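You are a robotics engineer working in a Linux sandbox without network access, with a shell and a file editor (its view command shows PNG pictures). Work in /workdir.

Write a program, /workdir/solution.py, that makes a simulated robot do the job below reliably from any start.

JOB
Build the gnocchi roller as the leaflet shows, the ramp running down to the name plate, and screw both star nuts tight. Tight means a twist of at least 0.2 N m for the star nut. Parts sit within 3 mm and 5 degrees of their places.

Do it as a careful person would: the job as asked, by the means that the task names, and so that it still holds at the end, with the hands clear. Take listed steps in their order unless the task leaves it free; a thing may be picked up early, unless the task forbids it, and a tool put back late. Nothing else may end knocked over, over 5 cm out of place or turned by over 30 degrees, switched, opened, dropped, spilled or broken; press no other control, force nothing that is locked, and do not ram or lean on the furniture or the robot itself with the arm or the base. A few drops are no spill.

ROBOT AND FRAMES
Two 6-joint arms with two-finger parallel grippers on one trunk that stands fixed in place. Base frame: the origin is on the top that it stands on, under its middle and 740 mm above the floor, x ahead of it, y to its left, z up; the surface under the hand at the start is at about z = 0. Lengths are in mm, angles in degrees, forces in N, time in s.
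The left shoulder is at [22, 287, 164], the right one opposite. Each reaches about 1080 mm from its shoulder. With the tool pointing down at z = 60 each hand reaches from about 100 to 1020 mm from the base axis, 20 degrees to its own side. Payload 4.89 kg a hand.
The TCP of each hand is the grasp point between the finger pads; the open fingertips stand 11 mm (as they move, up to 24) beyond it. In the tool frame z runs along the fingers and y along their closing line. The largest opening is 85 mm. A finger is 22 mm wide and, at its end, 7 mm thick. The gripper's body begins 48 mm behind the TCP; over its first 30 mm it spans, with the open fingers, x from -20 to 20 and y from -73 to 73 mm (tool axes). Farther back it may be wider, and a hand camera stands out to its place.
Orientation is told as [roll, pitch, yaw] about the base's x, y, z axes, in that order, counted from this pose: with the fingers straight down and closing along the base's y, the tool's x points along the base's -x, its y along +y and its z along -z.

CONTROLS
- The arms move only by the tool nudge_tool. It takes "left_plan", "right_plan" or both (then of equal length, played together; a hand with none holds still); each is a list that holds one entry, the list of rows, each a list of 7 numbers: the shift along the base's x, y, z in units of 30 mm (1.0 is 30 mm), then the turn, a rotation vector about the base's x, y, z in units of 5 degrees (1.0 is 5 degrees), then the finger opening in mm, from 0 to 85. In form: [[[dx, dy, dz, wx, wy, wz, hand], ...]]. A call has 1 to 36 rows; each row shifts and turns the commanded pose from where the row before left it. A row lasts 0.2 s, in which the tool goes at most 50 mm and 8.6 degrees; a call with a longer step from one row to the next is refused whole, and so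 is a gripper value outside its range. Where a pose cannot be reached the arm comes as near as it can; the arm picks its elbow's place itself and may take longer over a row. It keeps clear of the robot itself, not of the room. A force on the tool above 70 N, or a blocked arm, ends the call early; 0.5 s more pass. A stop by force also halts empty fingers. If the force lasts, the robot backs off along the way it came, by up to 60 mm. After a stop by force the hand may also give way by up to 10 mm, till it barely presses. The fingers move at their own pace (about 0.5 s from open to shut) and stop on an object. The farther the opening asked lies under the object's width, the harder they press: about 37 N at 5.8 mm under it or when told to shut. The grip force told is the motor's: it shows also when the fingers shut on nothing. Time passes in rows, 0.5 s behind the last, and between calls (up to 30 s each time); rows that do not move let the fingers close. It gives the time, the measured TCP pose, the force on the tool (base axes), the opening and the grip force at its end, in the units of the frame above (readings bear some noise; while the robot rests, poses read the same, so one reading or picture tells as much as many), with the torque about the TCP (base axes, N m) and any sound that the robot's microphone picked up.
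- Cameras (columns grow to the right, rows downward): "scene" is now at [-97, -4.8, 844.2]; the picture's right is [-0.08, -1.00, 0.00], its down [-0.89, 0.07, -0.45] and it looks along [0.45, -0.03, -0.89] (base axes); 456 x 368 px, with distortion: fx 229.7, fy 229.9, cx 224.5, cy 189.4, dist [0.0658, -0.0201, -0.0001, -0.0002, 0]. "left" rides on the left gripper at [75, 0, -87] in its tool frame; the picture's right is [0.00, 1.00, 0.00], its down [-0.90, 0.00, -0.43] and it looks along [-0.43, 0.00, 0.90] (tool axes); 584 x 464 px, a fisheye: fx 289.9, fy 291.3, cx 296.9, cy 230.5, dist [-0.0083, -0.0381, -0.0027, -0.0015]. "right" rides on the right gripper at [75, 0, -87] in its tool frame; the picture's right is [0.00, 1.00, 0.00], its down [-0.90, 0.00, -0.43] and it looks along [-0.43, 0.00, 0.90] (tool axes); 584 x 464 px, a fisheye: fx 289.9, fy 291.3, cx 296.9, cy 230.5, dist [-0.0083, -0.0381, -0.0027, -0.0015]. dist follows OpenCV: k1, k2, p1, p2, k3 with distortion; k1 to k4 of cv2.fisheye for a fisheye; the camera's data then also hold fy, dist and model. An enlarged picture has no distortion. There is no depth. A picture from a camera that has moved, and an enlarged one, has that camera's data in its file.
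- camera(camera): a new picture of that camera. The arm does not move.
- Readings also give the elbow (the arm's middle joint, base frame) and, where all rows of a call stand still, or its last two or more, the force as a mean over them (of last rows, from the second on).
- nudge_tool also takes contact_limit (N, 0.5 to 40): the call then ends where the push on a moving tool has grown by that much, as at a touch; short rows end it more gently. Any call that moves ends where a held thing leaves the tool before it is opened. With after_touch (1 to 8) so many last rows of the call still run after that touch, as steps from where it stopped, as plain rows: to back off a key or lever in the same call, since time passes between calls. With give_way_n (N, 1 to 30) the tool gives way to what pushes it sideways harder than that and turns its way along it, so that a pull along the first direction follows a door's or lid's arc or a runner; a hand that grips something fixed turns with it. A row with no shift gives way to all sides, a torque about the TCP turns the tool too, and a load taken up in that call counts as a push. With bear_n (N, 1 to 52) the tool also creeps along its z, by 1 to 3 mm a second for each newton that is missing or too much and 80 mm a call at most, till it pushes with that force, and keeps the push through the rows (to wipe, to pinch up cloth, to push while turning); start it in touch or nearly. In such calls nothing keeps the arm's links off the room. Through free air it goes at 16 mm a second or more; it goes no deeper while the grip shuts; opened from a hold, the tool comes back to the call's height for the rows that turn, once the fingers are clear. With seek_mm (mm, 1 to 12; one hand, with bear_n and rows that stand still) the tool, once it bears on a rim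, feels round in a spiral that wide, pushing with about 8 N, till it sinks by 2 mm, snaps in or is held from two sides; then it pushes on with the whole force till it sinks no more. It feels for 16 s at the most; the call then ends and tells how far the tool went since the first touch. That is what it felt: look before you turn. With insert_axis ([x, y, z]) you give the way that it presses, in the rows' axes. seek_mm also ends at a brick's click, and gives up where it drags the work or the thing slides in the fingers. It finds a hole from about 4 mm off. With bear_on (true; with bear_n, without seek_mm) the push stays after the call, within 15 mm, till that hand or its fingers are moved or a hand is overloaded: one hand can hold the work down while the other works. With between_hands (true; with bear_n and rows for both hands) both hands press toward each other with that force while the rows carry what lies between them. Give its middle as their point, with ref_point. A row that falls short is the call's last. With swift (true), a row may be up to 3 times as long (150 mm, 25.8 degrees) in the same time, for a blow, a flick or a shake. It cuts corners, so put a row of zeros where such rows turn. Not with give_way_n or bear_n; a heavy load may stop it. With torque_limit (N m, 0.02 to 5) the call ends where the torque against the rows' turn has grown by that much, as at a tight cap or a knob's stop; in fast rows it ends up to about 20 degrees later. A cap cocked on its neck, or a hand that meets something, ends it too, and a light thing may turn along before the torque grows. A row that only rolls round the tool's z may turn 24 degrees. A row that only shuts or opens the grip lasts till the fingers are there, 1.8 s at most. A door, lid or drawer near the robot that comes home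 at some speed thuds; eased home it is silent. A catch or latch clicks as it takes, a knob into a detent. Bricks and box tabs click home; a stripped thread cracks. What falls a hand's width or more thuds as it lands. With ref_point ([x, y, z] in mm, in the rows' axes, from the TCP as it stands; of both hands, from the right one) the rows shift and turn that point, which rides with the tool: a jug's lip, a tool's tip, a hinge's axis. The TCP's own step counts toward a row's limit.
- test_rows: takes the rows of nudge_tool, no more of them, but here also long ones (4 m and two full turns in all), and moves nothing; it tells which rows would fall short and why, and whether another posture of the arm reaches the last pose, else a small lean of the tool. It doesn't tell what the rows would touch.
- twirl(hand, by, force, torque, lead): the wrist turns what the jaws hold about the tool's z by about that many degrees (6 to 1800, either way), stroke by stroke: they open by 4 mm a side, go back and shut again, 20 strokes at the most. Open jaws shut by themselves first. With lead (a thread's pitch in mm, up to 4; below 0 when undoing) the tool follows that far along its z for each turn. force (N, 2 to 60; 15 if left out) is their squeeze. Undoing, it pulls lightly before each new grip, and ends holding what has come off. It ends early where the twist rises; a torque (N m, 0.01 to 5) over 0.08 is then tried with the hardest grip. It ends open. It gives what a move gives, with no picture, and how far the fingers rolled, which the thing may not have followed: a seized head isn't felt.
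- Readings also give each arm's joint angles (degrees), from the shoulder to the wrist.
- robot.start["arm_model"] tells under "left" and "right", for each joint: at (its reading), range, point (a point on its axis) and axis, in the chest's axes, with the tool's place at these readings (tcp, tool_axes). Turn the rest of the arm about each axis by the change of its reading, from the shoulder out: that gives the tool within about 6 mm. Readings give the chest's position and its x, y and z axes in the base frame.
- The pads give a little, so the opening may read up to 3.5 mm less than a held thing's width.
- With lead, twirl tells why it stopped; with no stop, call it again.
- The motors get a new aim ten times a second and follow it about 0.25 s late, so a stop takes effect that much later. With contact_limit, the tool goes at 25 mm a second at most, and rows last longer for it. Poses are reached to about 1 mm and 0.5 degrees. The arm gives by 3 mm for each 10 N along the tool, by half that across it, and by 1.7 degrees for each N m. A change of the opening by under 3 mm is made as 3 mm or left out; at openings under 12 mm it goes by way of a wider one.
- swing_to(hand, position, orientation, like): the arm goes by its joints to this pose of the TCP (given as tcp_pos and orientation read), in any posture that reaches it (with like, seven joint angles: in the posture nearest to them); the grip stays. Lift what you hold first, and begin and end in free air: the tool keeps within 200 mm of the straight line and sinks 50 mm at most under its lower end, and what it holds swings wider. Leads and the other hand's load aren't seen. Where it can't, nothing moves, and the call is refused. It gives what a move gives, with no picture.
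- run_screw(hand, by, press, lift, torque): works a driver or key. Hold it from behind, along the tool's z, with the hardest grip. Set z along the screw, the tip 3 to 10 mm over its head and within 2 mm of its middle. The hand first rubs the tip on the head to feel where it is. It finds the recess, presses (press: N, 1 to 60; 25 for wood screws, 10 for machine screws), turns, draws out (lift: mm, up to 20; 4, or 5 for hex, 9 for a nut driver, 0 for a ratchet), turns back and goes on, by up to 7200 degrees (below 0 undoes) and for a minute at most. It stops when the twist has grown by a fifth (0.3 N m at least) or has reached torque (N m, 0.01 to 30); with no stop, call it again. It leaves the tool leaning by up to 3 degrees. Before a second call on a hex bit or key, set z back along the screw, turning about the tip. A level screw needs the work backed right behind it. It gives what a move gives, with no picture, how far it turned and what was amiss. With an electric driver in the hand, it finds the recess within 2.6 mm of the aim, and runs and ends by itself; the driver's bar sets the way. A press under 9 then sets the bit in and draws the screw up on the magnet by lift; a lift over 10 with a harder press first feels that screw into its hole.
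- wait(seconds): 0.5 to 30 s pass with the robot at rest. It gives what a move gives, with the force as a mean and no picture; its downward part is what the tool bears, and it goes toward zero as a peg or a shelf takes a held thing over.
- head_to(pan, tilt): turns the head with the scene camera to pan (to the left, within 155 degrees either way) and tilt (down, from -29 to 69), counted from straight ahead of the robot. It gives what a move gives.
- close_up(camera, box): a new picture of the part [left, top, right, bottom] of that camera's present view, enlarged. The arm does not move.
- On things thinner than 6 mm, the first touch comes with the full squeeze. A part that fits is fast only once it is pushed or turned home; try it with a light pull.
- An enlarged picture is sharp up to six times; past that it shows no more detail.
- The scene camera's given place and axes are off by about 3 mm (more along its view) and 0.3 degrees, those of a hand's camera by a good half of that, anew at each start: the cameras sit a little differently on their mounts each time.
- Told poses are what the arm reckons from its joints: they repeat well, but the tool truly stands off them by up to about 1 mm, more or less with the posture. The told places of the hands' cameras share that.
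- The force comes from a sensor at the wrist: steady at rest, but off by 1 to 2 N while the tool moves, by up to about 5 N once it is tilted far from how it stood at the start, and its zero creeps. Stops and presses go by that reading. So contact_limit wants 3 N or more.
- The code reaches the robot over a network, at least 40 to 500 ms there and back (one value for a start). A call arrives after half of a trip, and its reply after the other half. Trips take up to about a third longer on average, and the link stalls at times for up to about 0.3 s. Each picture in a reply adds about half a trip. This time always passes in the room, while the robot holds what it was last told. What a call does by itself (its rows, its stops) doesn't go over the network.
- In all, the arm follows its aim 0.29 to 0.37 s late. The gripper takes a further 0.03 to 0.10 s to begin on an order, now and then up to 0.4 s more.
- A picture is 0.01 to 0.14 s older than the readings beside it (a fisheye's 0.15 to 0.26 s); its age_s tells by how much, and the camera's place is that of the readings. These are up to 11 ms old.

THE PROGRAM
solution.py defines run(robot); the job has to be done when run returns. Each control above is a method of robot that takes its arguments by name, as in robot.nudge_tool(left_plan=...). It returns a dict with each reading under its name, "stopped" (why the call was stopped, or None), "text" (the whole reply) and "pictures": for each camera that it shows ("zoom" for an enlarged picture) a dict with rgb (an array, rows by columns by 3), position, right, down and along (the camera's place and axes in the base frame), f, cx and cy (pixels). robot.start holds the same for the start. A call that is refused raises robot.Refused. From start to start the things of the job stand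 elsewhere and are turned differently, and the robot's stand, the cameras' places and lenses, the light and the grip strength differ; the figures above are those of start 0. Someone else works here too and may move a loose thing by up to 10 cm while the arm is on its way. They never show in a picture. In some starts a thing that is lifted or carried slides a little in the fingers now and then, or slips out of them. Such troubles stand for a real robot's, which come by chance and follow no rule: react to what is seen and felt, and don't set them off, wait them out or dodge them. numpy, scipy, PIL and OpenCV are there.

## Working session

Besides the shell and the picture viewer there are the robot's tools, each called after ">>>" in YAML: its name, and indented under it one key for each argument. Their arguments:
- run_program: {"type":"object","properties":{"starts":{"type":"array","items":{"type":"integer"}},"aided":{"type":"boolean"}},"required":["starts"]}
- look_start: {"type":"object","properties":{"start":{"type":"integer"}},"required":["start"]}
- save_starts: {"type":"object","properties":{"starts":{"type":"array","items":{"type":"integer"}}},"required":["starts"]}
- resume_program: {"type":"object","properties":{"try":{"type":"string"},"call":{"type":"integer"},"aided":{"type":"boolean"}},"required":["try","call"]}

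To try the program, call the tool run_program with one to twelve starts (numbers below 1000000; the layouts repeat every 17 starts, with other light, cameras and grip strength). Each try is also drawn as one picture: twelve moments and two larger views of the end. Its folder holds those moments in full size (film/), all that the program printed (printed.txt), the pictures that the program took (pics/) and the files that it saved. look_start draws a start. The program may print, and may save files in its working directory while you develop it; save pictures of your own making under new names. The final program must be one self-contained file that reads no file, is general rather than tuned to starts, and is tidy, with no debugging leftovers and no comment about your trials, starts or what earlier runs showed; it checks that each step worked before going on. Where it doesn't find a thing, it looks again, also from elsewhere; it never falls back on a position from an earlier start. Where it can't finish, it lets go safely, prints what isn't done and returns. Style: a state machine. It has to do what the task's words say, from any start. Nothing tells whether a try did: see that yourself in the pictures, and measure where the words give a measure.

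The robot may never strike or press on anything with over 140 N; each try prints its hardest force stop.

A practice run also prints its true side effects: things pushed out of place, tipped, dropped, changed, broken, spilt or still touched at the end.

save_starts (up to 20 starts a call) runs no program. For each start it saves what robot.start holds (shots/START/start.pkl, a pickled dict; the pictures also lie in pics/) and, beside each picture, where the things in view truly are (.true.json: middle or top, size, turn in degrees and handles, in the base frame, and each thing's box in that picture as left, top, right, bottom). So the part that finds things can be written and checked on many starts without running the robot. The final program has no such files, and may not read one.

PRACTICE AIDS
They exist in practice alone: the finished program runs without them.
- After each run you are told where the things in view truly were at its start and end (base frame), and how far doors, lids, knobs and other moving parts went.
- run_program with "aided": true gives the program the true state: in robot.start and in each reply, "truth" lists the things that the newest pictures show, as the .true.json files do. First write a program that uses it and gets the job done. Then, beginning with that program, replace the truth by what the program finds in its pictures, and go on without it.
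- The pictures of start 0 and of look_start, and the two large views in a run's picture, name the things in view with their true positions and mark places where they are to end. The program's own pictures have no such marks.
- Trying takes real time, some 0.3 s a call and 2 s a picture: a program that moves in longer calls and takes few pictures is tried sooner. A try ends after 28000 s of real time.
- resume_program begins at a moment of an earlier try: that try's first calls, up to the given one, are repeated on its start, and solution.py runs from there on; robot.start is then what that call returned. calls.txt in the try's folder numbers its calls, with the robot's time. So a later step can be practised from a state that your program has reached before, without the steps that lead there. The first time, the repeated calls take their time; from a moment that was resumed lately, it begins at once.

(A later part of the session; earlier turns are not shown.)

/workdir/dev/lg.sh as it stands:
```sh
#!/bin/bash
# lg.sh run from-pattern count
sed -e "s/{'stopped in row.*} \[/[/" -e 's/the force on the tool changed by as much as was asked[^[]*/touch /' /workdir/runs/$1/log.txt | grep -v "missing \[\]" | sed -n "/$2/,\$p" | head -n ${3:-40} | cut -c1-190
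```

```bash
cd /workdir && dev/lg.sh 025_start54 "CHOOSE.*crank roller" 75
```

```text
CHOOSE t=342 cpu=83 wall=21:31:05 call~212 crank roller
  plan MOUNT left c7.2 w 35.4 open 53 53 lean 8>40 from [496.9 290.9 31.7] tilt78 yaw173 to [438.4 50.8 82.7] tilt30 yaw91
APPROACH t=342 cpu=85 wall=21:31:11 call~214 crank roller
   see d042 crank roller d [1.0 2.3 -3.1 1.2 1.1 0.6] m0.78 e0.73 c0.91 s1.00
   see d043 crank roller d [-0.8 0.1 0.5 -0.9 0.6 0.0] m0.78 e0.75 c0.86 s0.99
GRASP t=356 cpu=86 wall=21:31:20 call~219 crank roller
  gap 35.2
CARRY t=368 cpu=86 wall=21:31:29 call~226 crank roller
INSERT t=376 cpu=87 wall=21:31:38 call~228 crank roller
   hold d044 [0.3 1.8 -0.1 0.1 0.5 0.0] m0.75 e0.81 c0.61 s0.77 gap 35.2
   base d045 [0.6 3.6 2.1 0.1 -0.0 -0.1] m0.71 s0.67 to go [-3.9 -0.6 -78.0 -0.6 0.0 -0.1]
   hold d046 [-0.1 -0.3 -0.4 0.1 0.1 -0.0] m0.75 e0.80 c0.65 s0.76 gap 35.2
   base d047 [0.1 0.1 0.2 0.1 -0.1 -0.0] m0.69 s0.58 to go [-0.4 -0.2 -47.5 -0.0 0.0 0.4]
RELEASE t=392 cpu=88 wall=21:31:59 call~237 crank roller
VERIFY t=396 cpu=88 wall=21:32:04 call~239 crank roller
   seated d048 True off [1.8 -4.3 1.3] m0.64 s0.74 base [-0.2 -0.6 0.5 -0.1 -0.2 0.1]
   seated d049 True off [1.2 -4.0 0.5] m0.79 s0.81 base [1.8 -4.0 -1.1 -0.4 0.3 -0.0]
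   seated d050 False off [1.2 -4.0 0.5] m0.36 s0.86 base [0.0 0.0 0.0 0.0 0.0 0.0]
   see d051 crank roller d [-1.5 1.6 -0.6 0.0 -1.1 0.1] m0.80 e0.81 c0.78 s0.66
CHOOSE t=406 cpu=92 wall=21:32:18 call~247 crank roller
CHOOSE t=414 cpu=93 wall=21:32:25 call~250 crank roller
  plan MOUNT left c17.0 w 35.4 open 53 53 lean 54>45 from [437.4 55.9 79.6] tilt12 yaw91 to [438.9 53.1 84.2] tilt21 yaw91
APPROACH t=414 cpu=95 wall=21:32:28 call~252 crank roller
   see d052 crank roller d [-3.4 -4.7 0.3 -0.3 0.5 -0.2] m0.76 e0.73 c0.81 s0.73
   see d053 crank roller d [-0.2 -0.1 0.6 0.0 -0.1 0.0] m0.77 e0.77 c0.79 s0.72
GRASP t=424 cpu=97 wall=21:32:39 call~257 crank roller
  gap 35.2
CARRY t=437 cpu=97 wall=21:32:49 call~264 crank roller
INSERT t=441 cpu=97 wall=21:32:56 call~266 crank roller
   hold d054 [-0.4 1.6 -0.2 -0.0 -0.3 -0.1] m0.61 e0.63 c0.57 s0.80 gap 35.2
   base d055 [-1.0 0.1 -6.0 -0.1 0.2 -0.2] m0.75 s0.68 to go [-4.9 -2.6 -86.8 0.0 0.2 -0.7]
   hold d056 [0.0 0.3 -1.1 -1.8 0.6 0.4] m0.74 e0.80 c0.60 s0.80 gap 35.2
   base d057 [0.7 0.3 5.8 -0.1 -0.3 -0.1] m0.68 s0.44 to go [-0.7 0.7 -42.5 -0.1 2.0 0.3]
   hold d058 [-0.1 0.1 -0.0 -0.1 -0.0 0.0] m0.73 e0.77 c0.63 s0.80 gap 35.2
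   base d059 [0.0 -0.1 -0.1 -0.0 0.0 0.0] m0.67 s0.47 to go [0.6 0.9 -47.6 -0.1 0.1 0.2]
RELEASE t=465 cpu=103 wall=21:33:37 call~283 crank roller
VERIFY t=470 cpu=103 wall=21:33:43 call~285 crank roller
   seated d060 True off [1.1 -2.7 0.9] m0.73 s0.75 base [0.5 -0.2 -0.2 0.1 -0.1 -0.0]
   seated d061 True off [0.4 -3.8 0.2] m0.76 s0.89 base [1.7 -4.9 0.2 -0.3 0.3 0.0]
   seated d062 True off [0.6 -3.4 1.0] m0.72 s0.84 base [3.5 1.6 -1.2 -0.1 -0.5 -0.1]
   see d063 crank roller d [0.1 -0.2 -1.5 -1.1 8.9 0.1] m0.76 e0.77 c0.74 s0.82
CHOOSE t=480 cpu=279 wall=21:36:53 call~293 crank roller
CHOOSE t=515 cpu=281 wall=21:37:18 call~296 crank roller
  plan MOUNT left c15.4 w 35.4 open 53 53 lean 48>40 from [437.9 54.7 78.9] tilt12 yaw91 to [437.7 55.4 83.8] tilt20 yaw91
APPROACH t=515 cpu=283 wall=21:37:21 call~298 crank roller
   see d064 crank roller d [-3.7 -3.5 1.2 -0.2 -0.6 -0.2] m0.76 e0.73 c0.82 s0.74
   see d065 crank roller d [1.0 0.2 0.5 0.2 1.3 -0.3] m0.75 e0.73 c0.80 s0.76
GRASP t=525 cpu=443 wall=21:40:37 call~303 crank roller
  gap 35.2
CARRY t=566 cpu=443 wall=21:40:45 call~309 crank roller
INSERT t=570 cpu=443 wall=21:40:51 call~311 crank roller
   hold d066 [-0.6 1.4 1.1 1.2 -0.5 -0.1] m0.66 e0.69 c0.57 s0.76 gap 35.2
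   base d067 [0.1 0.2 -0.1 -0.1 0.0 0.0] m0.70 s0.69 to go [-3.1 -4.0 -80.2 0.1 -0.6 0.0]
   hold d068 [-0.4 0.1 -0.4 -0.2 -0.2 -0.1] m0.67 e0.70 c0.60 s0.76 gap 35.2
   base d069 [-0.2 -0.0 0.3 -0.0 -0.1 -0.1] m0.72 s0.57 to go [0.0 -0.1 -48.3 0.4 0.1 -0.2]
RELEASE t=586 cpu=444 wall=21:41:09 call~320 crank roller
VERIFY t=591 cpu=444 wall=21:41:13 call~322 crank roller
   seated d070 True off [1.7 -2.7 1.5] m0.64 s0.73 base [0.1 -0.3 0.0 -0.0 -0.1 0.1]
   seated d071 True off [0.7 -2.7 0.1] m0.70 s0.88 base [1.4 -4.3 -0.0 -0.2 0.4 -0.0]
   seated d072 True off [0.5 -0.4 0.3] m0.70 s0.88 base [0.9 1.3 -0.2 -0.2 -0.3 -0.0]
SURVEY t=600 cpu=446 wall=21:41:23 call~329 hopper
CHOOSE t=605 cpu=449 wall=21:41:31 call~339 hopper
  plan MOUNT right c1.5 w 36.8 open 55 55 lean 1>0 from [524.1 -313.3 14.3] tilt1 yaw166 to [419.2 52.9 104.9] tilt0 yaw-89
APPROACH t=605 cpu=449 wall=21:41:34 call~343 hopper
   see d074 hopper d [-1.8 -0.0 0.8 1.3 0.3 0.3] m0.91 e0.89 c0.95 s0.85
   see d075 hopper d [-0.1 0.1 0.9 -0.0 0.1 -0.1] m0.90 e0.88 c0.95 s1.00
GRASP t=616 cpu=450 wall=21:41:40 call~348 hopper
  gap 36.8
CARRY t=629 cpu=450 wall=21:41:48 call~355 hopper
INSERT t=636 cpu=450 wall=21:41:57 call~357 hopper
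   hold d076 [-1.0 0.0 0.5 0.8 -0.3 0.1] m0.87 e0.87 c0.86 s0.69 gap 36.8
   base d077 [0.1 0.8 -0.5 0.4 0.1 0.2] m0.86 s0.51 to go [-0.2 -0.2 -43.0 -0.8 1.0 0.2]
   hold d078 [0.0 0.1 -0.1 0.0 0.0 0.1] m0.86 e0.86 c0.84 s0.69 gap 36.8
   base d079 [-0.0 0.2 0.1 -0.0 0.1 -0.0] m0.84 s0.44 to go [0.4 0.8 -25.2 -0.2 0.0 0.3]
    ! nudge_tool row 12 (right hand): touch  [419.7 52.3 139.8] F [0.1 -0.7 1.2] T [0.13, -0.02, -0.01] gap 36.8
```

```bash
cd /workdir && dev/lg.sh 025_start54 "CHOOSE.*first star" 230 | grep -vE "^(APPROACH|CARRY|GRASP|RELEASE|VERIFY)|gap [0-9.]*$" | cut -c1-170
```

```text
CHOOSE t=660 cpu=453 wall=21:42:27 call~380 first star nut
  plan MOUNT left c0.5 w 26.2 open 44 44 lean 0>0 from [567.5 354.8 16.2] tilt0 yaw26 to [420.2 4.0 109.6] tilt0 yaw-29
   see d082 star nut d [2.4 -0.3 -2.1 -0.6 -0.5 -1.5] m0.80 e0.82 c0.77 s0.89
   see d083 star nut d [0.5 -0.5 -3.1 -0.1 -0.4 -0.6] m0.83 e0.90 c0.68 s0.85
INSERT t=688 cpu=455 wall=21:42:52 call~394 first star nut
   base d085 [-2.3 -1.0 -4.8 0.2 -0.2 -0.2] m0.81 s1.00 to go [-0.4 -1.6 -61.2 -0.3 -1.7 -0.4]
   base d087 [0.2 -0.0 0.1 0.0 0.1 0.0] m0.81 s0.94 to go [-0.4 0.8 -19.2 -0.3 0.0 -0.2]
    feel short by [-0.3 -1.5 7.4]
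SCREW t=711 cpu=461 wall=21:43:30 call~414 first star nut
   seated d088 True off [1.2 10.2 0.6] m0.60 s1.00 base [0.0 0.0 0.0 0.0 0.0 0.0]
  SETBACK the nut is not on its rod
RECOVER t=775 cpu=462 wall=21:45:42 call~416 first star nut
SURVEY t=781 cpu=462 wall=21:45:47 call~418 first star nut
CHOOSE t=788 cpu=464 wall=21:45:56 call~428 first star nut
  plan MOUNT left c0.4 w 26.2 open 44 44 lean 1>0 from [420.5 1.1 115.2] tilt1 yaw-21 to [421.4 1.7 104.9] tilt0 yaw-89
   see d090 star nut d [2.1 2.6 -8.2 -0.6 -0.6 0.6] m0.87 e0.89 c0.81 s0.87
   see d091 star nut d [-0.3 -0.6 0.4 -0.5 -0.4 0.1] m0.86 e0.89 c0.80 s0.87
SCREW t=810 cpu=468 wall=21:46:17 call~441 first star nut
   seated d092 False off [3.0 -2.1 0.9] m0.40 s0.87 base [0.0 0.0 0.0 0.0 0.0 0.0]
  SETBACK the nut is not on its rod
RECOVER t=874 cpu=469 wall=21:48:18 call~443 first star nut
SURVEY t=879 cpu=469 wall=21:48:21 call~445 first star nut
CHOOSE t=886 cpu=471 wall=21:48:31 call~455 first star nut
  plan MOUNT left c0.5 w 26.2 open 44 44 lean 1>0 from [421.7 1.6 107.4] tilt1 yaw-20 to [421.6 4.6 109.4] tilt0 yaw-29
   see d094 star nut d [-1.1 -1.2 -4.9 1.2 1.5 10.1] m0.83 e0.90 c0.67 s0.82
   see d095 star nut d [0.8 0.7 1.0 0.1 -0.7 0.1] m0.83 e0.88 c0.69 s0.84
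SCREW t=906 cpu=473 wall=21:48:48 call~468 first star nut
   seated d096 False off [3.7 -6.5 1.0] m0.34 s0.83 base [0.0 0.0 0.0 0.0 0.0 0.0]
  SETBACK the nut is not on its rod
RECOVER t=920 cpu=474 wall=21:49:28 call~470 first star nut
SURVEY t=926 cpu=474 wall=21:49:37 call~472 first star nut
CHOOSE t=933 cpu=476 wall=21:49:47 call~482 first star nut
  plan MOUNT right c1.0 w 26.2 open 44 44 lean 1>0 from [420.0 0.7 103.5] tilt1 yaw-10 to [421.4 4.0 110.0] tilt0 yaw-29
   see d098 star nut d [-0.8 3.1 4.3 -1.5 0.4 21.0] m0.84 e0.86 c0.81 s0.85
CHOOSE t=942 cpu=480 wall=21:49:57 call~488 first star nut
  plan MOUNT right c0.3 w 26.2 open 44 44 lean 1>1 from [419.2 3.7 107.8] tilt1 yaw11 to [419.2 3.7 107.8] tilt1 yaw11
   see d099 star nut d [-0.0 -0.2 -0.1 0.0 0.4 0.3] m0.86 e0.87 c0.81 s0.88
   see d100 star nut d [0.4 -0.4 1.0 0.1 -0.7 -0.3] m0.81 e0.83 c0.75 s1.00
SCREW t=962 cpu=482 wall=21:50:19 call~501 first star nut
   seated d101 True off [0.5 -0.6 0.3] m0.83 s1.00 base [0.4 -0.4 0.0 0.1 0.8 0.1]
   seated d102 True off [0.0 -0.6 0.1] m0.83 s1.00 base [-0.2 0.1 -0.1 -0.2 -0.2 -0.0]
SURVEY t=980 cpu=484 wall=21:50:51 call~506 second star nut
CHOOSE t=985 cpu=487 wall=21:51:02 call~516 second star nut
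  plan LAY right c23.0 w 15 open 33 33 lean 14>11 from [552.2 -93.2 6.7] tilt78 yaw-3 to [468.5 -160.3 23.4] tilt79 yaw-60
   see d104 star nut d [-2.3 0.3 0.1 1.4 -2.8 3.5] m0.86 e0.84 c0.89 s1.00
   see d105 star nut d [0.3 0.3 -0.1 -0.4 -3.8 0.6] m0.82 e0.83 c0.79 s1.00
SET_DOWN t=1029 cpu=505 wall=21:52:01 call~531 second star nut
    feel short by [0.5 -0.3 5.5]
   see d108 star nut d [2.3 2.0 -10.2 -6.2 -7.4 -2.6] m0.81 e0.76 c0.93 s0.63
CHOOSE t=1041 cpu=506 wall=21:52:19 call~539 second star nut
CHOOSE t=1076 cpu=552 wall=21:53:26 call~540 second star nut
INSPECT t=1076 cpu=589 wall=21:54:03 call~540 second star nut
   see d109 star nut d [-0.9 -0.7 -0.2 -2.0 0.5 2.0] m0.81 e0.83 c0.77 s0.66
MAKE_ROOM t=1115 cpu=630 wall=21:55:11 call~544 second star nut
DRAG t=1115 cpu=630 wall=21:55:11 call~544 second star nut
    feel short by [0.7 -0.1 24.0]
SURVEY t=1161 cpu=639 wall=21:55:57 call~550 second star nut
   note star nut [496.4 -111.3 10.7] tilt91 yaw-81 m0.75 moved 23
CHOOSE t=1166 cpu=643 wall=21:56:10 call~560 second star nut
  plan LAY right c51.9 w 15 open 27 33 lean 12>13 from [496.4 -111.3 10.7] tilt91 yaw-81 to [476.7 -170.2 23.7] tilt79 yaw-84
   see d111 star nut d [-1.6 0.5 0.2 -4.6 0.1 1.1] m0.78 e0.74 c0.89 s1.00
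   see d112 star nut d [0.5 -0.4 0.6 1.1 -0.2 -0.9] m0.86 e0.90 c0.77 s1.00
  SETBACK the fingers shut to 4 mm instead of 15
RECOVER t=1208 cpu=660 wall=21:57:01 call~576 second star nut
SURVEY t=1213 cpu=660 wall=21:57:04 call~578 second star nut
   note star nut [587.9 -79.7 6.2] tilt79 yaw-73 m0.79 moved 101
CHOOSE t=1218 cpu=668 wall=21:57:21 call~588 second star nut
  plan STAND left c41.7 w 26.2 open 44 44 lean 26>53 from [587.9 -79.7 6.2] tilt79 yaw-73 to [451.1 -170.6 15.8] tilt0 yaw180
   see d114 star nut d [3.4 2.3 -5.7 -7.8 -1.9 1.3] m0.87 e0.91 c0.79 s1.00
   see d115 star nut d [-0.7 -0.6 1.9 0.6 0.4 -0.3] m0.85 e0.89 c0.76 s1.00
CHOOSE t=1238 cpu=671 wall=21:57:39 call~596 second star nut
  plan STAND left c43.8 w 26.2 open 44 44 lean 19>60 from [590.6 -77.9 2.4] tilt79 yaw-72 to [449.5 -169.8 16.0] tilt0 yaw180
   see d116 star nut d [-0.5 0.3 -1.5 -0.7 -0.4 0.2] m0.88 e0.91 c0.80 s1.00
   see d117 star nut d [0.3 0.1 1.0 0.4 0.2 -0.2] m0.88 e0.93 c0.78 s1.00
SET_DOWN t=1269 cpu=674 wall=21:58:08 call~613 second star nut
   see d120 star nut d [-0.2 0.6 -0.6 -0.1 0.8 0.9] m0.85 e0.92 c0.69 s0.85
CHOOSE t=1282 cpu=675 wall=21:58:21 call~621 second star nut
  plan MOUNT left c0.6 w 26.2 open 44 44 lean 1>0 from [449.7 -169.8 10.8] tilt1 yaw-179 to [417.6 101.7 109.6] tilt0 yaw151
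   see d121 star nut d [-1.1 -3.4 -0.9 -1.0 -0.6 -0.4] m0.93 e0.94 c0.89 s0.90
   see d122 star nut d [0.5 0.0 0.3 0.1 -0.4 -0.1] m0.83 e0.90 c0.67 s0.84
INSERT t=1309 cpu=676 wall=21:58:42 call~637 second star nut
   base d124 [-2.7 -1.3 -0.9 -0.1 0.4 -0.2] m0.66 s0.72 to go [-0.8 -1.0 -58.7 -1.3 -1.4 -0.4]
   base d126 [-0.5 0.9 -3.3 0.3 -0.5 -0.0] m0.69 s0.68 to go [0.3 -2.6 -24.6 1.0 0.2 0.2]
   base d128 [0.2 -0.1 -0.0 0.0 0.2 -0.1] m0.70 s0.68 to go [0.7 1.0 -21.5 -0.3 -0.2 0.1]
    feel short by [-0.8 0.4 8.9]
SCREW t=1333 cpu=683 wall=21:59:18 call~658 second star nut
   seated d129 True off [1.0 10.1 1.2] m0.69 s1.00 base [0.0 0.0 0.0 0.0 0.0 0.0]
  SETBACK the nut is not on its rod
RECOVER t=1396 cpu=683 wall=22:01:01 call~660 second star nut
SURVEY t=1402 cpu=684 wall=22:01:05 call~662 second star nut
CHOOSE t=1409 cpu=686 wall=22:01:17 call~672 second star nut
  plan MOUNT right c0.4 w 26.2 open 44 44 lean 1>0 from [417.9 99.3 115.5] tilt1 yaw179 to [418.7 98.9 105.3] tilt0 yaw-149
   see d131 star nut d [-0.5 2.0 -1.9 -0.3 -1.4 0.6] m0.83 e0.81 c0.85 s1.00
   see d132 star nut d [0.5 0.4 -1.4 0.1 0.2 0.2] m0.79 e0.88 c0.58 s1.00
SCREW t=1433 cpu=688 wall=22:01:38 call~688 second star nut
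   seated d133 True off [0.4 0.9 0.2] m0.75 s1.00 base [-0.7 0.6 -0.3 0.0 0.5 -0.0]
   seated d134 True off [1.1 -0.9 0.7] m0.87 s0.87 base [0.5 -0.7 1.0 0.1 -0.5 -0.1]
   seated d135 True off [1.1 -0.1 0.6] m0.83 s1.00 base [0.2 0.1 -0.4 -0.0 -0.1 0.0]
SURVEY t=1529 cpu=691 wall=22:04:23 call~695 dough pusher
CHOOSE t=1535 cpu=694 wall=22:04:33 call~705 dough pusher
  plan MOUNT left c3.1 w 24 open 42 42 lean 0>1 from [562.8 211.2 12.7] tilt0 yaw84 to [418.8 50.8 109.8] tilt1 yaw91
   see d137 dough pusher d [0.9 1.0 -2.4 0.3 1.2 0.3] m0.87 e0.85 c0.90 s0.87
   see d138 dough pusher d [0.5 0.2 0.0 0.3 -0.4 -0.0] m0.87 e0.88 c0.85 s0.87
INSERT t=1562 cpu=695 wall=22:05:01 call~720 dough pusher
   base d140 [1.8 -1.1 -4.7 -0.1 0.0 -0.1] m0.70 s0.85 to go [0.5 0.3 -74.4 0.6 -0.7 0.5]
   base d142 [0.0 -0.1 -0.1 0.1 0.4 -0.0] m0.69 s0.84 to go [-0.5 -0.3 -39.1 -0.0 -0.2 -0.3]
    feel short by [0.4 0.3 2.9]
   seated d143 True off [1.7 0.5 2.0] m0.90 s0.84 base [0.0 0.0 0.0 0.0 0.0 0.0]
FINISH t=1588 cpu=704 wall=22:05:44 call~740 
```

```bash
cd /workdir && for s in 52 53 54 55 56 57 58 59; do echo == $s; sed -n '/^CALIBRATE/,/^CHOOSE/p' runs/025_start$s/log.txt | grep -E "see |corr" | cut -c1-200; done; cat src/d_view.py
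```

```text
== 52
   see d001 base d [3.2 -7.3 -0.7 0.0 -0.4 -0.0] m0.91 e0.88 c0.99 s1.00
   see d002 base d [-3.2 0.5 0.3 0.1 -0.0 -0.1] m0.89 e0.84 c0.99 s1.00
   see d003 base d [0.1 2.2 2.0 -0.0 0.0 0.0] m0.93 e0.90 c0.99 s1.00
   see d004 base d [-2.7 -3.8 0.1 0.1 0.1 0.0] m0.92 e0.88 c0.99 s1.00
  corr [2.2 0.3 -2.8 1.1 2.6 -0.1] [0.9 -0.5 -2.1 0.1 0.5 0.1] [-2.1 -0.9 1.8 0.3 -1.0 -0.3] base [429.3 19.6 0.1] tilt0 yaw90
== 53
   see d001 base d [3.4 -2.5 -2.0 0.0 -0.2 -0.3] m0.90 e0.87 c0.99 s1.00
   see d002 base d [0.0 1.8 0.1 0.3 -0.1 0.0] m0.90 e0.86 c0.99 s1.00
   see d003 base d [1.8 -0.5 -3.2 -0.1 0.1 0.2] m0.89 e0.85 c0.99 s1.00
   see d004 base d [-1.4 1.5 -0.4 -0.1 -0.3 0.0] m0.91 e0.88 c0.99 s1.00
  corr [0.7 -1.0 -0.7 1.9 0.7 0.5] [0.6 1.3 -2.5 -0.7 0.4 0.1] [0.2 0.3 -3.8 -0.3 0.2 0.1] base [364.9 44.5 -0.1] tilt0 yaw49
== 54
   see d001 base d [1.1 -4.9 0.7 -0.1 -0.1 -0.5] m0.70 e0.59 c0.96 s1.00
   see d002 base d [1.8 6.3 0.1 0.3 -0.2 -0.0] m0.70 e0.59 c0.95 s1.00
   see d003 base d [-1.1 -1.2 -2.0 0.0 0.0 0.2] m0.90 e0.87 c0.99 s1.00
   see d004 base d [0.1 1.7 -0.1 0.1 -0.2 0.0] m0.89 e0.85 c0.99 s1.00
  corr [1.0 -0.5 -0.5 0.8 0.9 1.4] [1.9 1.8 1.1 -1.0 1.0 0.3] [0.6 0.4 -2.1 -0.1 0.4 0.2] base [433.9 52.4 -0.1] tilt0 yaw91
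== 55
   see d001 base d [0.5 1.7 1.6 -0.1 -0.4 0.1] m0.93 e0.90 c0.99 s1.00
   see d002 base d [-1.6 3.2 -0.0 0.1 0.2 -0.0] m0.92 e0.89 c0.99 s1.00
   see d003 base d [-0.5 1.5 0.1 -0.1 -0.0 -0.1] m0.92 e0.88 c0.99 s1.00
   see d004 base d [-0.3 -2.8 -0.3 0.1 -0.2 -0.0] m0.91 e0.88 c0.99 s1.00
  corr [-1.1 0.2 -1.5 0.6 -1.5 -0.1] [1.6 -0.1 0.8 0.2 0.8 0.2] [-1.3 0.4 0.3 -0.3 -0.3 -0.0] base [451.4 34.9 -0.0] tilt0 yaw98
== 56
   see d001 base d [2.6 2.5 -1.5 -0.0 -0.3 0.3] m0.91 e0.88 c0.99 s1.00
   see d002 base d [-1.6 0.8 0.1 0.3 0.0 -0.0] m0.90 e0.86 c0.99 s1.00
   see d003 base d [1.0 -0.4 -2.1 0.1 -0.1 0.1] m0.91 e0.88 c0.99 s1.00
   see d004 base d [-1.1 0.6 0.1 -0.2 0.1 0.0] m0.89 e0.85 c0.99 s1.00
  corr [-0.7 -0.1 -2.1 1.2 -1.2 -1.4] [0.5 0.4 -2.5 -0.3 0.4 0.2] [0.1 0.3 -2.1 0.1 -0.1 -0.1] base [430.3 20.4 -0.1] tilt0 yaw90
== 57
   see d001 base d [-1.6 -9.9 -1.4 -0.2 0.2 -0.1] m0.90 e0.86 c0.99 s1.00
   see d002 base d [2.3 4.0 0.1 0.4 -0.1 -0.0] m0.87 e0.82 c0.99 s1.00
   see d003 base d [0.6 2.8 -0.3 0.1 -0.0 -0.0] m0.94 e0.92 c0.99 s1.00
   see d004 base d [-2.2 -3.3 0.1 -0.0 -0.1 -0.0] m0.93 e0.90 c0.99 s1.00
  corr [2.1 -0.2 1.3 0.3 3.4 0.4] [0.9 1.7 0.1 -1.1 0.6 0.2] [-1.8 -0.0 -0.3 0.0 -0.8 -0.2] base [430.2 20.4 -0.0] tilt0 yaw90
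== 58
   see d001 base d [2.4 3.2 -0.7 0.0 -0.5 0.1] m0.92 e0.89 c0.99 s1.00
   see d002 base d [0.8 0.7 -0.1 -0.0 -0.0 -0.0] m0.90 e0.87 c0.99 s1.00
   see d003 base d [0.6 -2.8 1.2 -0.1 -0.1 0.2] m0.91 e0.88 c0.99 s1.00
   see d004 base d [0.9 4.9 0.0 0.3 0.1 0.0] m0.92 e0.89 c0.99 s1.00
  corr [-0.9 -0.1 -1.5 1.5 -1.2 -1.5] [0.1 1.0 -1.3 -0.4 -0.0 -0.0] [2.0 -1.0 0.8 0.7 1.1 0.3] base [432.0 30.0 0.0] tilt0 yaw92
== 59
   see d001 base d [-6.2 2.3 -3.4 0.0 0.1 -0.2] m0.89 e0.84 c0.99 s1.00
   see d002 base d [-2.5 1.2 0.1 0.1 0.0 -0.1] m0.89 e0.85 c0.99 s1.00
   see d003 base d [1.3 0.2 0.3 -0.0 0.0 -0.0] m0.93 e0.90 c0.99 s1.00
   see d004 base d [-1.6 0.0 -0.1 -0.0 -0.1 0.0] m0.92 e0.89 c0.99 s1.00
  corr [-1.1 1.8 -2.0 -2.3 -1.4 0.8] [1.0 0.6 -3.4 -0.0 0.5 0.1] [-0.4 -0.7 -0.2 0.2 -0.1 -0.0] base [430.4 19.5 0.0] tilt0 yaw90


# ---------------------------------------------------------------- pictures

# Mean and spread of each paint's tint (against the table's) and brightness, as View.tint gives them.
PAINTS = {
    "table": ((0.0, 0.0, -0.35), (0.025, 0.04, 0.45)),
    "board": ((-0.045, -0.005, -0.1), (0.025, 0.04, 0.4)),
    "cream": ((-0.11, -0.12, 0.0), (0.04, 0.07, 0.45)),
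    "paper": ((-0.19, -0.29, -0.05), (0.035, 0.05, 0.4)),
    "wood": ((0.16, 0.17, -0.5), (0.05, 0.09, 0.5)),
    "brown": ((0.22, -0.01, -1.05), (0.08, 0.11, 0.4)),
    "teal": ((-0.7, -0.26, -0.8), (0.17, 0.07, 0.6)),
    "black": ((-0.17, -0.27, -1.25), (0.07, 0.12, 0.42)),
    "red": ((0.8, -0.12, -0.8), (0.2, 0.1, 0.4)),
}
EDGE_BINS = 8
TABLE_MIDDLE, TABLE_REACH = np.array([380.0, 0.0, 0.0]), 620.0


def camera_pose(picture):
    pose = shift(*picture["position"])
    pose[:3, :3] = Rotation.from_matrix(np.c_[picture["right"], picture["down"], picture["along"]]).as_matrix()
    return pose


class Camera:
    """A camera's lens, how it truly sits against its told place, and the tint that the table has in it."""

    def __init__(self, robot, name):
        self.robot, self.name = robot, name
        self.lens = robot.start["pictures"][name]
        self.correction = np.eye(4)
        self.table_tint = np.array([0.18, 0.33])

    def pixels(self, pose, points):
        """Where points lie in the plain, distorted picture taken from a pose."""
        local, k = apply(inv(pose), points), self.lens["dist"]
        flat = np.hypot(local[:, 0], local[:, 1]) + 1e-9
        if self.lens["model"] == "fisheye":
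            off_axis = np.arctan2(flat, local[:, 2])
        else:
            off_axis = np.minimum(flat / np.maximum(local[:, 2], 1), 1.6)
        radius = off_axis * (1 + k[0] * off_axis ** 2 + k[1] * off_axis ** 4)
        return local[:, :2] * (radius / flat * self.lens["f"])[:, None] + [self.lens["cx"], self.lens["cy"]]

    def zoom(self, boxes):
        limits = np.tile(self.lens["rgb"].shape[1::-1], 2)
        boxes = np.clip(np.round(boxes), 0, limits).astype(int).tolist()
        return View([self.robot.close_up(camera=self.name, box=box)["pictures"]["zoom"] for box in boxes], self)

    def balance(self, view):
        """Takes the commonest tint near the expected one for the table's."""
        points = TABLE_MIDDLE + lattice(200, 350, 8)
        tints = view.pick(view.tint, view.project(points[view.shows(points)]))[:, :2]
        for width in (3, 2, 1, 1, 1) * (len(tints) > 100):
            weights = np.exp(-np.square((tints - self.table_tint) / [0.04, 0.06] / width).sum(1))
            self.table_tint = np.average(tints, axis=0, weights=weights + 1e-9)


class View:
    """Enlarged pictures from one place of a camera, joined, with the robot's own body masked out."""

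    def __init__(self, pictures, camera):
        self.camera, self.told = camera, camera_pose(pictures[0])
        self.correct(camera.correction)
        self.focal = max(picture["f"] for picture in pictures)
        spans = np.array([[(np.array(corner) - [p["cx"], p["cy"]]) / p["f"] * self.focal
                           for corner in ((0, 0), p["rgb"].shape[1::-1])] for p in pictures])
        self.centre = -spans[:, 0].min(0)
        self.size = np.round(spans[:, 1].max(0) + self.centre).astype(int)
        self.rgb = np.zeros((self.size[1], self.size[0], 3), np.uint8)
        self.open = np.zeros(self.rgb.shape[:2], np.uint8)
        for picture, span in zip(pictures, spans):
            scale = self.focal / picture["f"]
            warp = np.c_[scale * np.eye(2), span[0] + self.centre]
            piece = cv2.warpAffine(picture["rgb"], warp, self.size, borderMode=cv2.BORDER_REPLICATE)
            covered = cv2.warpAffine(np.ones(picture["rgb"].shape[:2], np.uint8), warp, self.size) > 0
            shared = covered & (self.open > 0)
            if shared.sum() > 500:
                piece = cv2.convertScaleAbs(piece, alpha=self.rgb[shared].mean() / piece[shared].mean())
            self.rgb[covered], self.open[covered] = piece[covered], 1
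        self.open = cv2.erode(self.open, np.ones((7, 7)), borderValue=0)
        self.tone = cv2.GaussianBlur(np.sqrt(self.rgb.astype(np.float32) + 4), (0, 0), 0.9)
        self.changed = None
        self.edge_cache = {}

    def correct(self, correction):
        self.pose = self.told @ correction
        self.eye = self.pose[:3, 3]

    def local(self, points):
        return (points - self.eye) @ self.pose[:3, :3]

    def project(self, points):
        local = self.local(points)
        return local[..., :2] / np.maximum(local[..., 2:], 1) * self.focal + self.centre

    def pick(self, image, pixels):
        """The image's values at these pixels, those of its border where they lie outside."""
        column = (pixels[..., 0] + 0.5).astype(np.int32).clip(0, self.size[0] - 1)
        row = (pixels[..., 1] + 0.5).astype(np.int32).clip(0, self.size[1] - 1)
        return image[row, column]

    def shows(self, points):
        return self.pick(self.open, self.project(points)) > 0

    def mask(self, corner_sets, margin):
        """Masks out convex bodies, each given by its corners."""
        for corners in corner_sets:
            depth = self.local(corners)[:, 2]
            if depth.min() > 5:
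                outline = cv2.convexHull(self.project(corners).clip(-2e4, 2e4).astype(np.int32))
                cv2.fillConvexPoly(self.open, outline, 0)
                cv2.polylines(self.open, [outline], True, 0, int(2 * margin * self.focal / depth.mean()) + 3)

    def without(self, corner_sets, margin=0.5):
        """This view with more bodies masked out."""
        other = copy.copy(self)
        other.open, other.paints = self.open.copy(), self.paints
        other.mask(corner_sets, margin)
        return other

    def compare(self, tone, shown):
        """Marks where this view differs from an earlier one from the same place, or where that showed nothing."""
        ratios = cv2.GaussianBlur(2 * np.log(self.tone / tone), (0, 0), 1.2)
        ratios -= np.median(ratios[self.open > 0], axis=0)
        brightness = ratios.mean(2, keepdims=True)
        self.changed = (np.linalg.norm(ratios - brightness, axis=2) > 0.05) | (np.abs(brightness[..., 0]) > 0.15)
        self.changed |= shown == 0

    def is_new(self, points):
        """Which points may show something that has not been there before."""
        return np.ones(len(points), bool) if self.changed is None else self.pick(self.changed, self.project(points))

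    def tint(self):
        """Red against green and green against blue, as logarithms, and the brightness likewise."""
        light = 2 * np.log(cv2.GaussianBlur(self.tone, (0, 0), 0.8))
        brightness = light.mean(2)
        brightness -= np.percentile(brightness[self.open > 0], 80) if self.open.any() else 0
        return np.dstack([light[..., 0] - light[..., 1], light[..., 1] - light[..., 2], brightness])

    def paints(self):
        """For each paint, how likely each pixel shows it."""
        tint = self.tint - np.float32([*self.camera.table_tint, 0])
        paints = {}
        for name, (mean, spread) in PAINTS.items():
            misfit = np.square((tint - np.float32(mean)) / np.float32(spread)) @ np.float32([1 / 6] * 3)
            paints[name] = ((1 + misfit) ** -4.5 / np.prod(spread)).astype(np.float16)
        total = sum(paints.values(), np.full(tint.shape[:2], 0.3, np.float32))
        for odds in paints.values():
            odds /= total
        paints["cream"] = paints["cream"] + paints["paper"] * (self.rgb[..., :2].min(2) > 225)
        return paints

    def edge_maps(self, spread):
        """For each direction, how clear an edge lies within so many pixels of each pixel."""
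        if not self.edge_cache:
            dx, dy = (cv2.Sobel(self.tone, cv2.CV_32F, *order, scale=1 / 8) for order in ((1, 0), (0, 1)))
            a, b = (dx * dx - dy * dy).sum(2), 2 * (dx * dy).sum(2)
            strength = np.sqrt(np.hypot(a, b))
            clear = np.clip((strength - 0.04 - 2 * np.median(strength)) / 0.25, 0, 1)
            self.edge_cache[0] = np.array([np.uint8(255 * clear * np.clip(
                (a * np.cos(angle) + b * np.sin(angle)) / (strength ** 2 + 1e-9) * 4 - 2.4, 0, 1))
                for angle in np.float32(np.arange(EDGE_BINS) * 2 * np.pi / EDGE_BINS)])
        if spread not in self.edge_cache:
            for stale in list(self.edge_cache)[1:-1]:
                del self.edge_cache[stale]
            size = (2 * spread + 1,) * 2
            self.edge_cache[spread] = np.array([cv2.blur(cv2.dilate(layer, np.ones(size)), size)
                                                for layer in self.edge_cache[0]])
        return self.edge_cache[spread]


# ---------------------------------------------------------------- fitting a model to a picture

@dataclass
class Sighting:
    """A fitted pose: what share of the model is in view, and what shares of the edges and of the colours
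    in view the picture bears out."""
    pose: np.ndarray
    seen: float
    edges: float
    colour: float

    @property
    def match(self):
        return 0.7 * self.edges + 0.3 * self.colour

    @property
    def merit(self):
        return self.match * min(1.0, 0.6 + self.seen)


def unhidden(points, view, others):
    return view.shows(points) & ~others.hides(points + 1.5 * unit(view.eye - points), view.eye, 0.3)


def edges_in_view(shape, pose, view, others):
    shown = shape.edges_seen(apply(inv(pose), view.eye))
    return shown[unhidden(apply(pose, shape.edge_points[shown]), view, others)]


def match_edges(shape, shown, pose, view, reach):
    """For model edge points: the way across the edge, how far the picture's edge lies that way (within
    reach), how clear it is, the length that each point stands for, and the size of a pixel there."""
    points = apply(pose, shape.edge_points[shown])
    sight = points - view.eye
    across = np.cross(unit(sight), shape.edge_ways[shown] @ pose[:3, :3].T)
    lengths = shape.edge_lengths[shown] * np.linalg.norm(across, axis=1)
    across = unit(across)
    pixels = view.project(points)
    tangents = unit(view.project(points + 0.1 * np.cross(across, unit(sight))) - pixels)
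    normals = np.c_[-tangents[:, 1], tangents[:, 0]]
    gain = np.einsum("ij,ij->i", view.project(points + 0.1 * across) - pixels, normals) / 0.1
    normals *= np.sign(gain)[:, None]
    pixel = 1 / np.maximum(np.abs(gain), 1e-3)
    span = max(reach / np.median(pixel), 2.0)
    steps = np.arange(-np.ceil(span) - 1, np.ceil(span) + 1.5)
    grid = (pixels[:, None] + steps[:, None] * normals[:, None]).astype(np.float32)
    profile = sum(cv2.remap(view.tone, grid + np.float32(k * tangents[:, None]), None, cv2.INTER_LINEAR,
                            borderMode=cv2.BORDER_REPLICATE) for k in (-3, -1.5, 0, 1.5, 3)) / 5
    slope = np.linalg.norm(np.diff(profile, axis=1), axis=2)
    steps = steps[:-1] + 0.5
    peaks = (slope[:, 1:-1] >= slope[:, :-2]) & (slope[:, 1:-1] > slope[:, 2:])
    merit = peaks * np.sqrt(np.clip(slope[:, 1:-1] - 0.06, 0, 0.6)) * np.exp(-(steps[1:-1] / span) ** 2)
    best, rows = merit.argmax(1) + 1, np.arange(len(points))
    before, peak, after = slope[rows, best - 1], slope[rows, best], slope[rows, best + 1]
    offsets = steps[best] + 0.5 * (before - after) / np.minimum(before - 2 * peak + after, -1e-6)
    clear = (merit.max(1) > 0) * np.clip((peak - 0.08) / 0.2, 0, 1)
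    return points, across, np.clip(offsets, -span - 1, span + 1) * pixel, clear, lengths, pixel


def edge_equations(shape, shown, pose, view, reach, frame):
    """Normal equations for a small motion of the shape, taken in the given frame."""
    points, across, offsets, clear, lengths, pixel = match_edges(shape, shown, pose, view, reach)
    ways = across @ frame[:3, :3]
    rows = np.c_[ways, np.radians(np.cross(apply(inv(frame), points), ways))]
    spread = 0.3 * reach + 0.3 * pixel
    weights = clear * lengths / 4 / (spread ** 2 + pixel ** 2 / 4) / (1 + (offsets / spread) ** 2) ** 1.5
    return rows.T @ (rows * weights[:, None]), rows.T @ (weights * offsets)


def fit(shape, pose, view, others, slack, axes=np.eye(4), reaches=(5, 3, 2, 1.2, 0.8, 0.6)):
    """Moves a pose till the shape's edges lie on those in the picture. Slack tells how unsure the pose is,
    as shifts along and turns about the given axes, through the shape's middle."""
    frame = shift(*apply(pose, shape.middle) - axes[:3, 3]) @ axes
    stiffness = 1 / np.square(slack)
    start, moved, shown, shown_at = pose, np.zeros(6), None, None
    for reach in np.repeat(reaches, 2):
        if shown is None or np.abs(moved - shown_at).max() > 2:
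            shown, shown_at = edges_in_view(shape, pose, view, others), moved
        if len(shown) < 8:
            break
        matrix, vector = edge_equations(shape, shown, pose, view, reach, frame @ shift(*moved[:3]))
        step = np.linalg.solve(matrix + np.diag(stiffness), vector - stiffness * moved)
        moved = untwist(shift(*moved[:3] + step[:3]) @ turn(step[3:]) @ turn(moved[3:]))
        pose = frame @ twist(moved) @ inv(frame) @ start
    return judge(shape, pose, view, others)


def calibrate(sightings, shape, pose, others, camera_slack, slack):
    """Finds how a camera truly sits, together with the pose of a thing, from pairs of a view and the
    pose that the thing seems to have in it."""
    stiffness, moved = 20 / np.square(np.r_[camera_slack, slack]), np.zeros(12)
    for _ in range(3):
        matrix, vector = np.diag(stiffness), -stiffness * moved
        for view, seeming in sightings:
            shown = edges_in_view(shape, seeming, view, others)
            weights, pulls = edge_equations(shape, shown, seeming, view, 0.8, view.pose)
            link = inv(view.told @ twist(moved[:6])) @ pose @ twist(moved[6:])
            carried = np.array([untwist(link @ twist(axis / 100) @ inv(link)) * 100 for axis in np.eye(6)])
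            chain, error = np.c_[-np.eye(6), carried.T], untwist(inv(view.pose) @ seeming @ inv(link))
            matrix, vector = matrix + chain.T @ weights @ chain, vector + chain.T @ (pulls + weights @ error)
        moved = moved + np.linalg.solve(matrix, vector)
    return twist(moved[:6]), pose @ twist(moved[6:])


def judge(shape, pose, view, others):
    """How well the picture bears out a pose. Edges of all directions count alike, so that one long line in the
    picture does not pass for a thing."""
    eye = apply(inv(pose), view.eye)
    facing = shape.edges_seen(eye)
    shown = facing[unhidden(apply(pose, shape.edge_points[facing]), view, others)]
    if len(shown) < 8:
        return Sighting(pose, 0.0, 0.0, 0.0)
    points, across, offsets, clear, lengths, pixel = match_edges(shape, shown, pose, view, 0.8)
    ways = unit(view.project(points + across) - view.project(points))
    borne_out, all_edges = ((ways.T * weights) @ ways + 0.02 * weights.sum() * np.eye(2) for weights in (
        lengths * clear * np.exp(-(offsets / (0.45 + 0.7 * pixel)) ** 2), lengths + 1e-6))
    edges = np.sqrt(np.linalg.det(borne_out) / np.linalg.det(all_edges))
    skin = shape.skin_seen(eye)
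    skin = skin[(shape.skin_colours[skin] != "steel") & unhidden(apply(pose, shape.skin_points[skin]), view, others)]
    colours = paint_at(view, shape.skin_colours[skin], view.project(apply(pose, shape.skin_points[skin])))
    return Sighting(pose, len(shown) / len(facing), edges, colours.mean() if len(skin) else 0.0)


def paint_at(view, colours, pixels):
    """How well these pixels (..., point, 2) show the colours that the points should have."""
    values = np.zeros(pixels.shape[:-1], np.float32)
    for colour in set(colours):
        values[..., colours == colour] = view.pick(view.paints[colour], pixels[..., colours == colour, :])
    return values


def some(indices, count):
    return indices[(np.arange(min(count, len(indices))) * 0.6180339 % 1 * len(indices)).astype(int)]


def rate_shifts(shape, pose, shifts, view, others, step):
    """A rough merit for each shift of a pose; step is the distance between neighbouring shifts."""
    middle = shift(*np.median(shifts, axis=0)) @ pose
    eye = apply(inv(middle), view.eye)
    edges = some(edges_in_view(shape, middle, view, others), 90)
    skin = shape.skin_seen(eye)
    skin = some(skin[shape.skin_colours[skin] != "steel"], 60)
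    skin = skin[unhidden(apply(middle, shape.skin_points[skin]), view, others)]
    if len(edges) < 12 or len(skin) < 6:
        return np.zeros(len(shifts))
    points = apply(middle, shape.edge_points[edges])
    ways = view.project(points + shape.edge_ways[edges] @ pose[:3, :3].T) - view.project(points)
    bins = np.round((np.arctan2(ways[:, 1], ways[:, 0]) / np.pi + 0.5) * EDGE_BINS).astype(int) % EDGE_BINS
    maps = view.edge_maps(int(np.clip(0.5 * step * view.focal / np.linalg.norm(eye - shape.middle), 1, 8)))
    pixels = view.project(apply(pose, shape.edge_points[edges]) + shifts[:, None]).round().astype(np.int32)
    clear = maps[bins, pixels[..., 1].clip(0, view.size[1] - 1), pixels[..., 0].clip(0, view.size[0] - 1)]
    pixels = view.project(apply(pose, shape.skin_points[skin]) + shifts[:, None])
    colours = paint_at(view, shape.skin_colours[skin], pixels)
    return 0.6 / 255 * np.average(clear, axis=1, weights=np.hypot(*ways.T)) + 0.4 * colours.mean(1)
```

```bash
cd /workdir && cat dev/mont.py; ls runs/025_start54/pics | head -20; rm -f view/a.png; python3 -c "
import cv2,numpy as np,glob
a=[cv2.imread(glob.glob('runs/025_start54/d%03d*'%i)[0]) for i in (1,3)]
print([x.shape for x in a])
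cv2.imwrite('view/a.png',np.hstack([cv2.resize(x,(900,900)) for x in a]))"
```

```text
import sys,cv2,numpy as np
# mont.py out cols scale [flip] files...
out,cols,sc=sys.argv[1],int(sys.argv[2]),float(sys.argv[3]); fs=sys.argv[4:]
flip=fs[0]=='flip'
if flip: fs=fs[1:]
ims=[]
for f in fs:
    a=cv2.imread(f)
    if flip: a=a[::-1,::-1]
    a=cv2.resize(a,None,fx=sc,fy=sc,interpolation=cv2.INTER_CUBIC if sc>1 else cv2.INTER_AREA)
    cv2.putText(a,f.split('/')[-1][:-4],(3,14),0,0.5,(0,255,255),1); ims.append(a)
H=max(a.shape[0] for a in ims);W=max(a.shape[1] for a in ims)
ims=[np.pad(a,((0,H-a.shape[0]),(0,W-a.shape[1]),(0,0))) for a in ims]
while len(ims)%cols: ims.append(ims[0]*0)
cv2.imwrite(out,np.vstack([np.hstack(ims[i:i+cols]) for i in range(0,len(ims),cols)]))
000_left.json
000_left.png
000_right.json
000_right.png
000_scene.json
000_scene.png
005_scene.json
005_scene.png
006_zoom.json
006_zoom.png
007_zoom.json
007_zoom.png
008_zoom.json
008_zoom.png
009_zoom.json
009_zoom.png
010_zoom.json
010_zoom.png
011_zoom.json
011_zoom.png
[(584, 584, 3), (584, 584, 3)]
```

View /workdir/view/a.png

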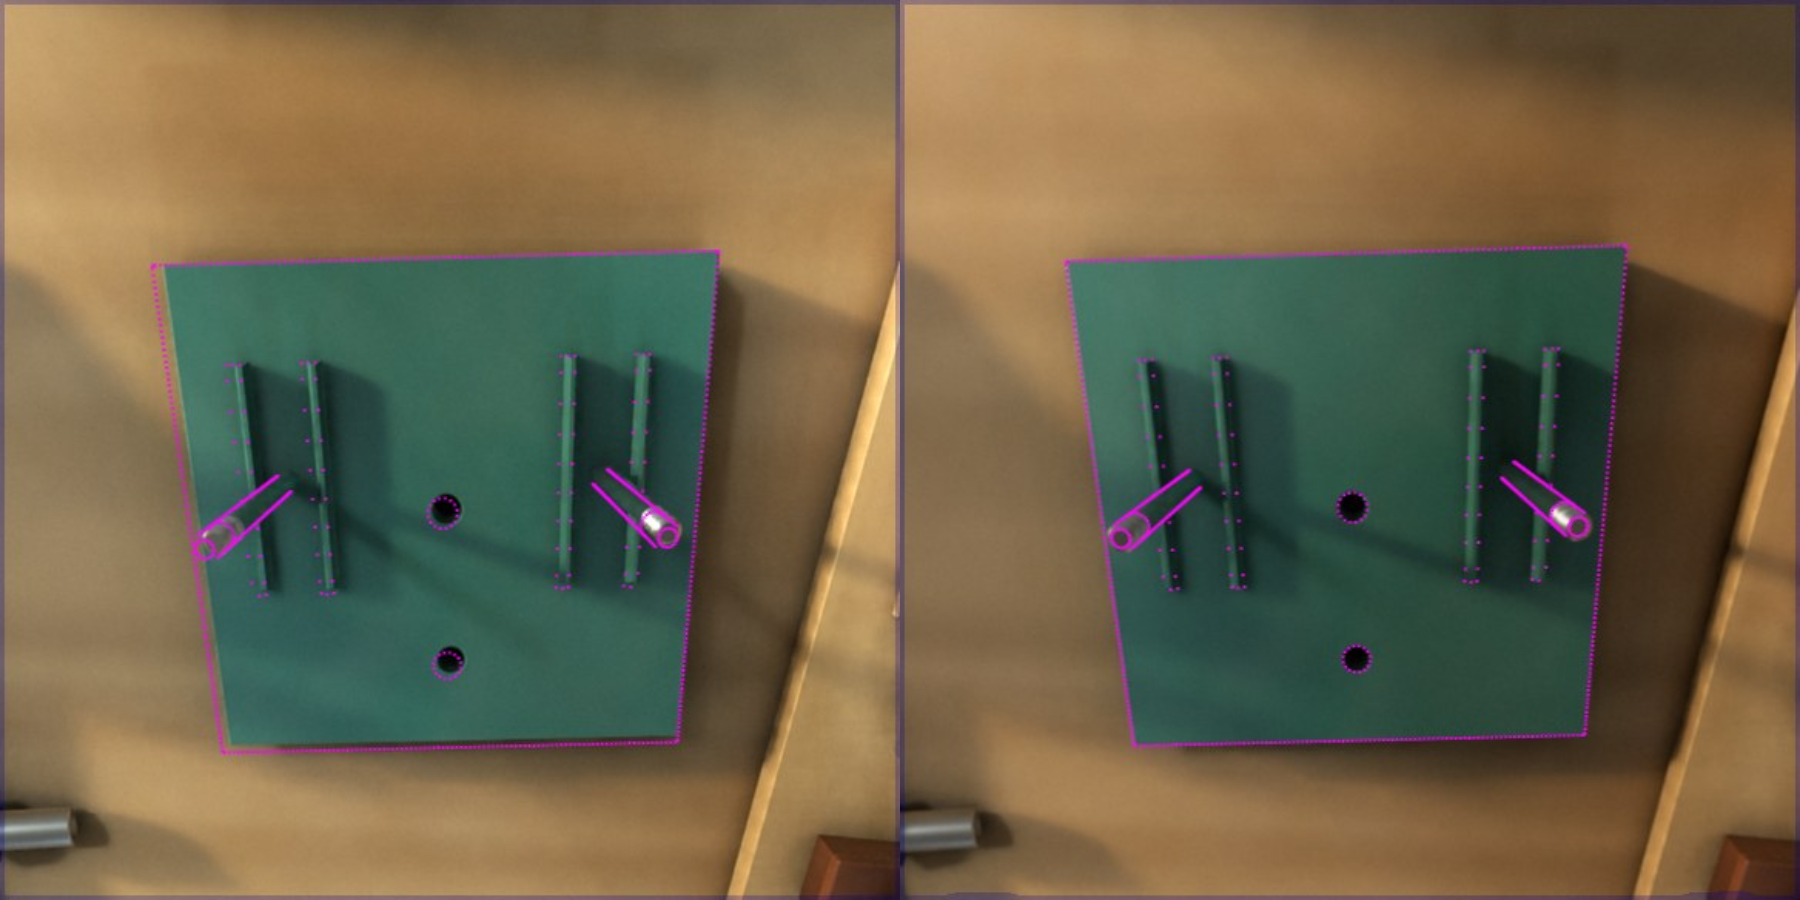

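```bash
cd /workdir && export OMP_NUM_THREADS=1 OPENBLAS_NUM_THREADS=1 && grep -n "def levelled" -A4 src/a_geom.py; head -8 dev/t_stock.py; sed -n '14,40p' runs/025_start54/calls.txt; ls runs/025_start54/pics | sed -n '25,50p' | tr '\n' ' '; cat runs/025_start54/pics/017_zoom.json | head -c 600
```

```text
108:def levelled(pose):
109-    """The pose of something that stands flat on the table."""
110-    return shift(*pose[:2, 3]) @ rot_z(heading(pose[:2, 0]))
111-
112-
# t_stock.py [patterns]: first stock-taking on the saved head views
exec(open('/workdir/dev/snap.py').read())
from multiprocessing import Pool
def head_view(run,call,s):
    Z=zooms(run); cs=[c for c in sorted(Z) if c<=call][-9:]; files=iter([Z[c] for c in cs])
    st=dict(s['start']); st['pictures']={k:dict(p,rgb=np.zeros(p['rgb'],np.uint8)) for k,p in st['pictures'].items()}
    class R(Stub):
        start=st
14 16.2 s test_rows
15 20.3 s nudge_tool
16 20.4 s close_up
17 21.0 s test_rows
18 26.1 s nudge_tool
19 26.2 s close_up
20 31.8 s nudge_tool
21 31.9 s test_rows
22 36.4 s nudge_tool
23 36.5 s close_up
24 37.0 s test_rows
25 42.1 s nudge_tool
26 42.2 s close_up
27 47.7 s nudge_tool
28 47.8 s close_up
29 47.9 s close_up
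30 48.0 s close_up
31 48.2 s close_up
32 48.3 s close_up
33 48.5 s close_up
34 48.6 s close_up
35 48.8 s close_up
36 48.9 s close_up
37 79.0 s test_rows
38 79.2 s test_rows
39 79.5 s test_rows
40 79.6 s test_rows
014_zoom.json 014_zoom.png 018_zoom.json 018_zoom.png 022_zoom.json 022_zoom.png 027_zoom.json 027_zoom.png 032_zoom.json 032_zoom.png 035_zoom.json 035_zoom.png 036_zoom.json 036_zoom.png 037_zoom.json 037_zoom.png 038_zoom.json 038_zoom.png 039_zoom.json 039_zoom.png 040_zoom.json 040_zoom.png 041_zoom.json 041_zoom.png 042_zoom.json 042_zoom.png cat: runs/025_start54/pics/017_zoom.json: No such file or directory
```

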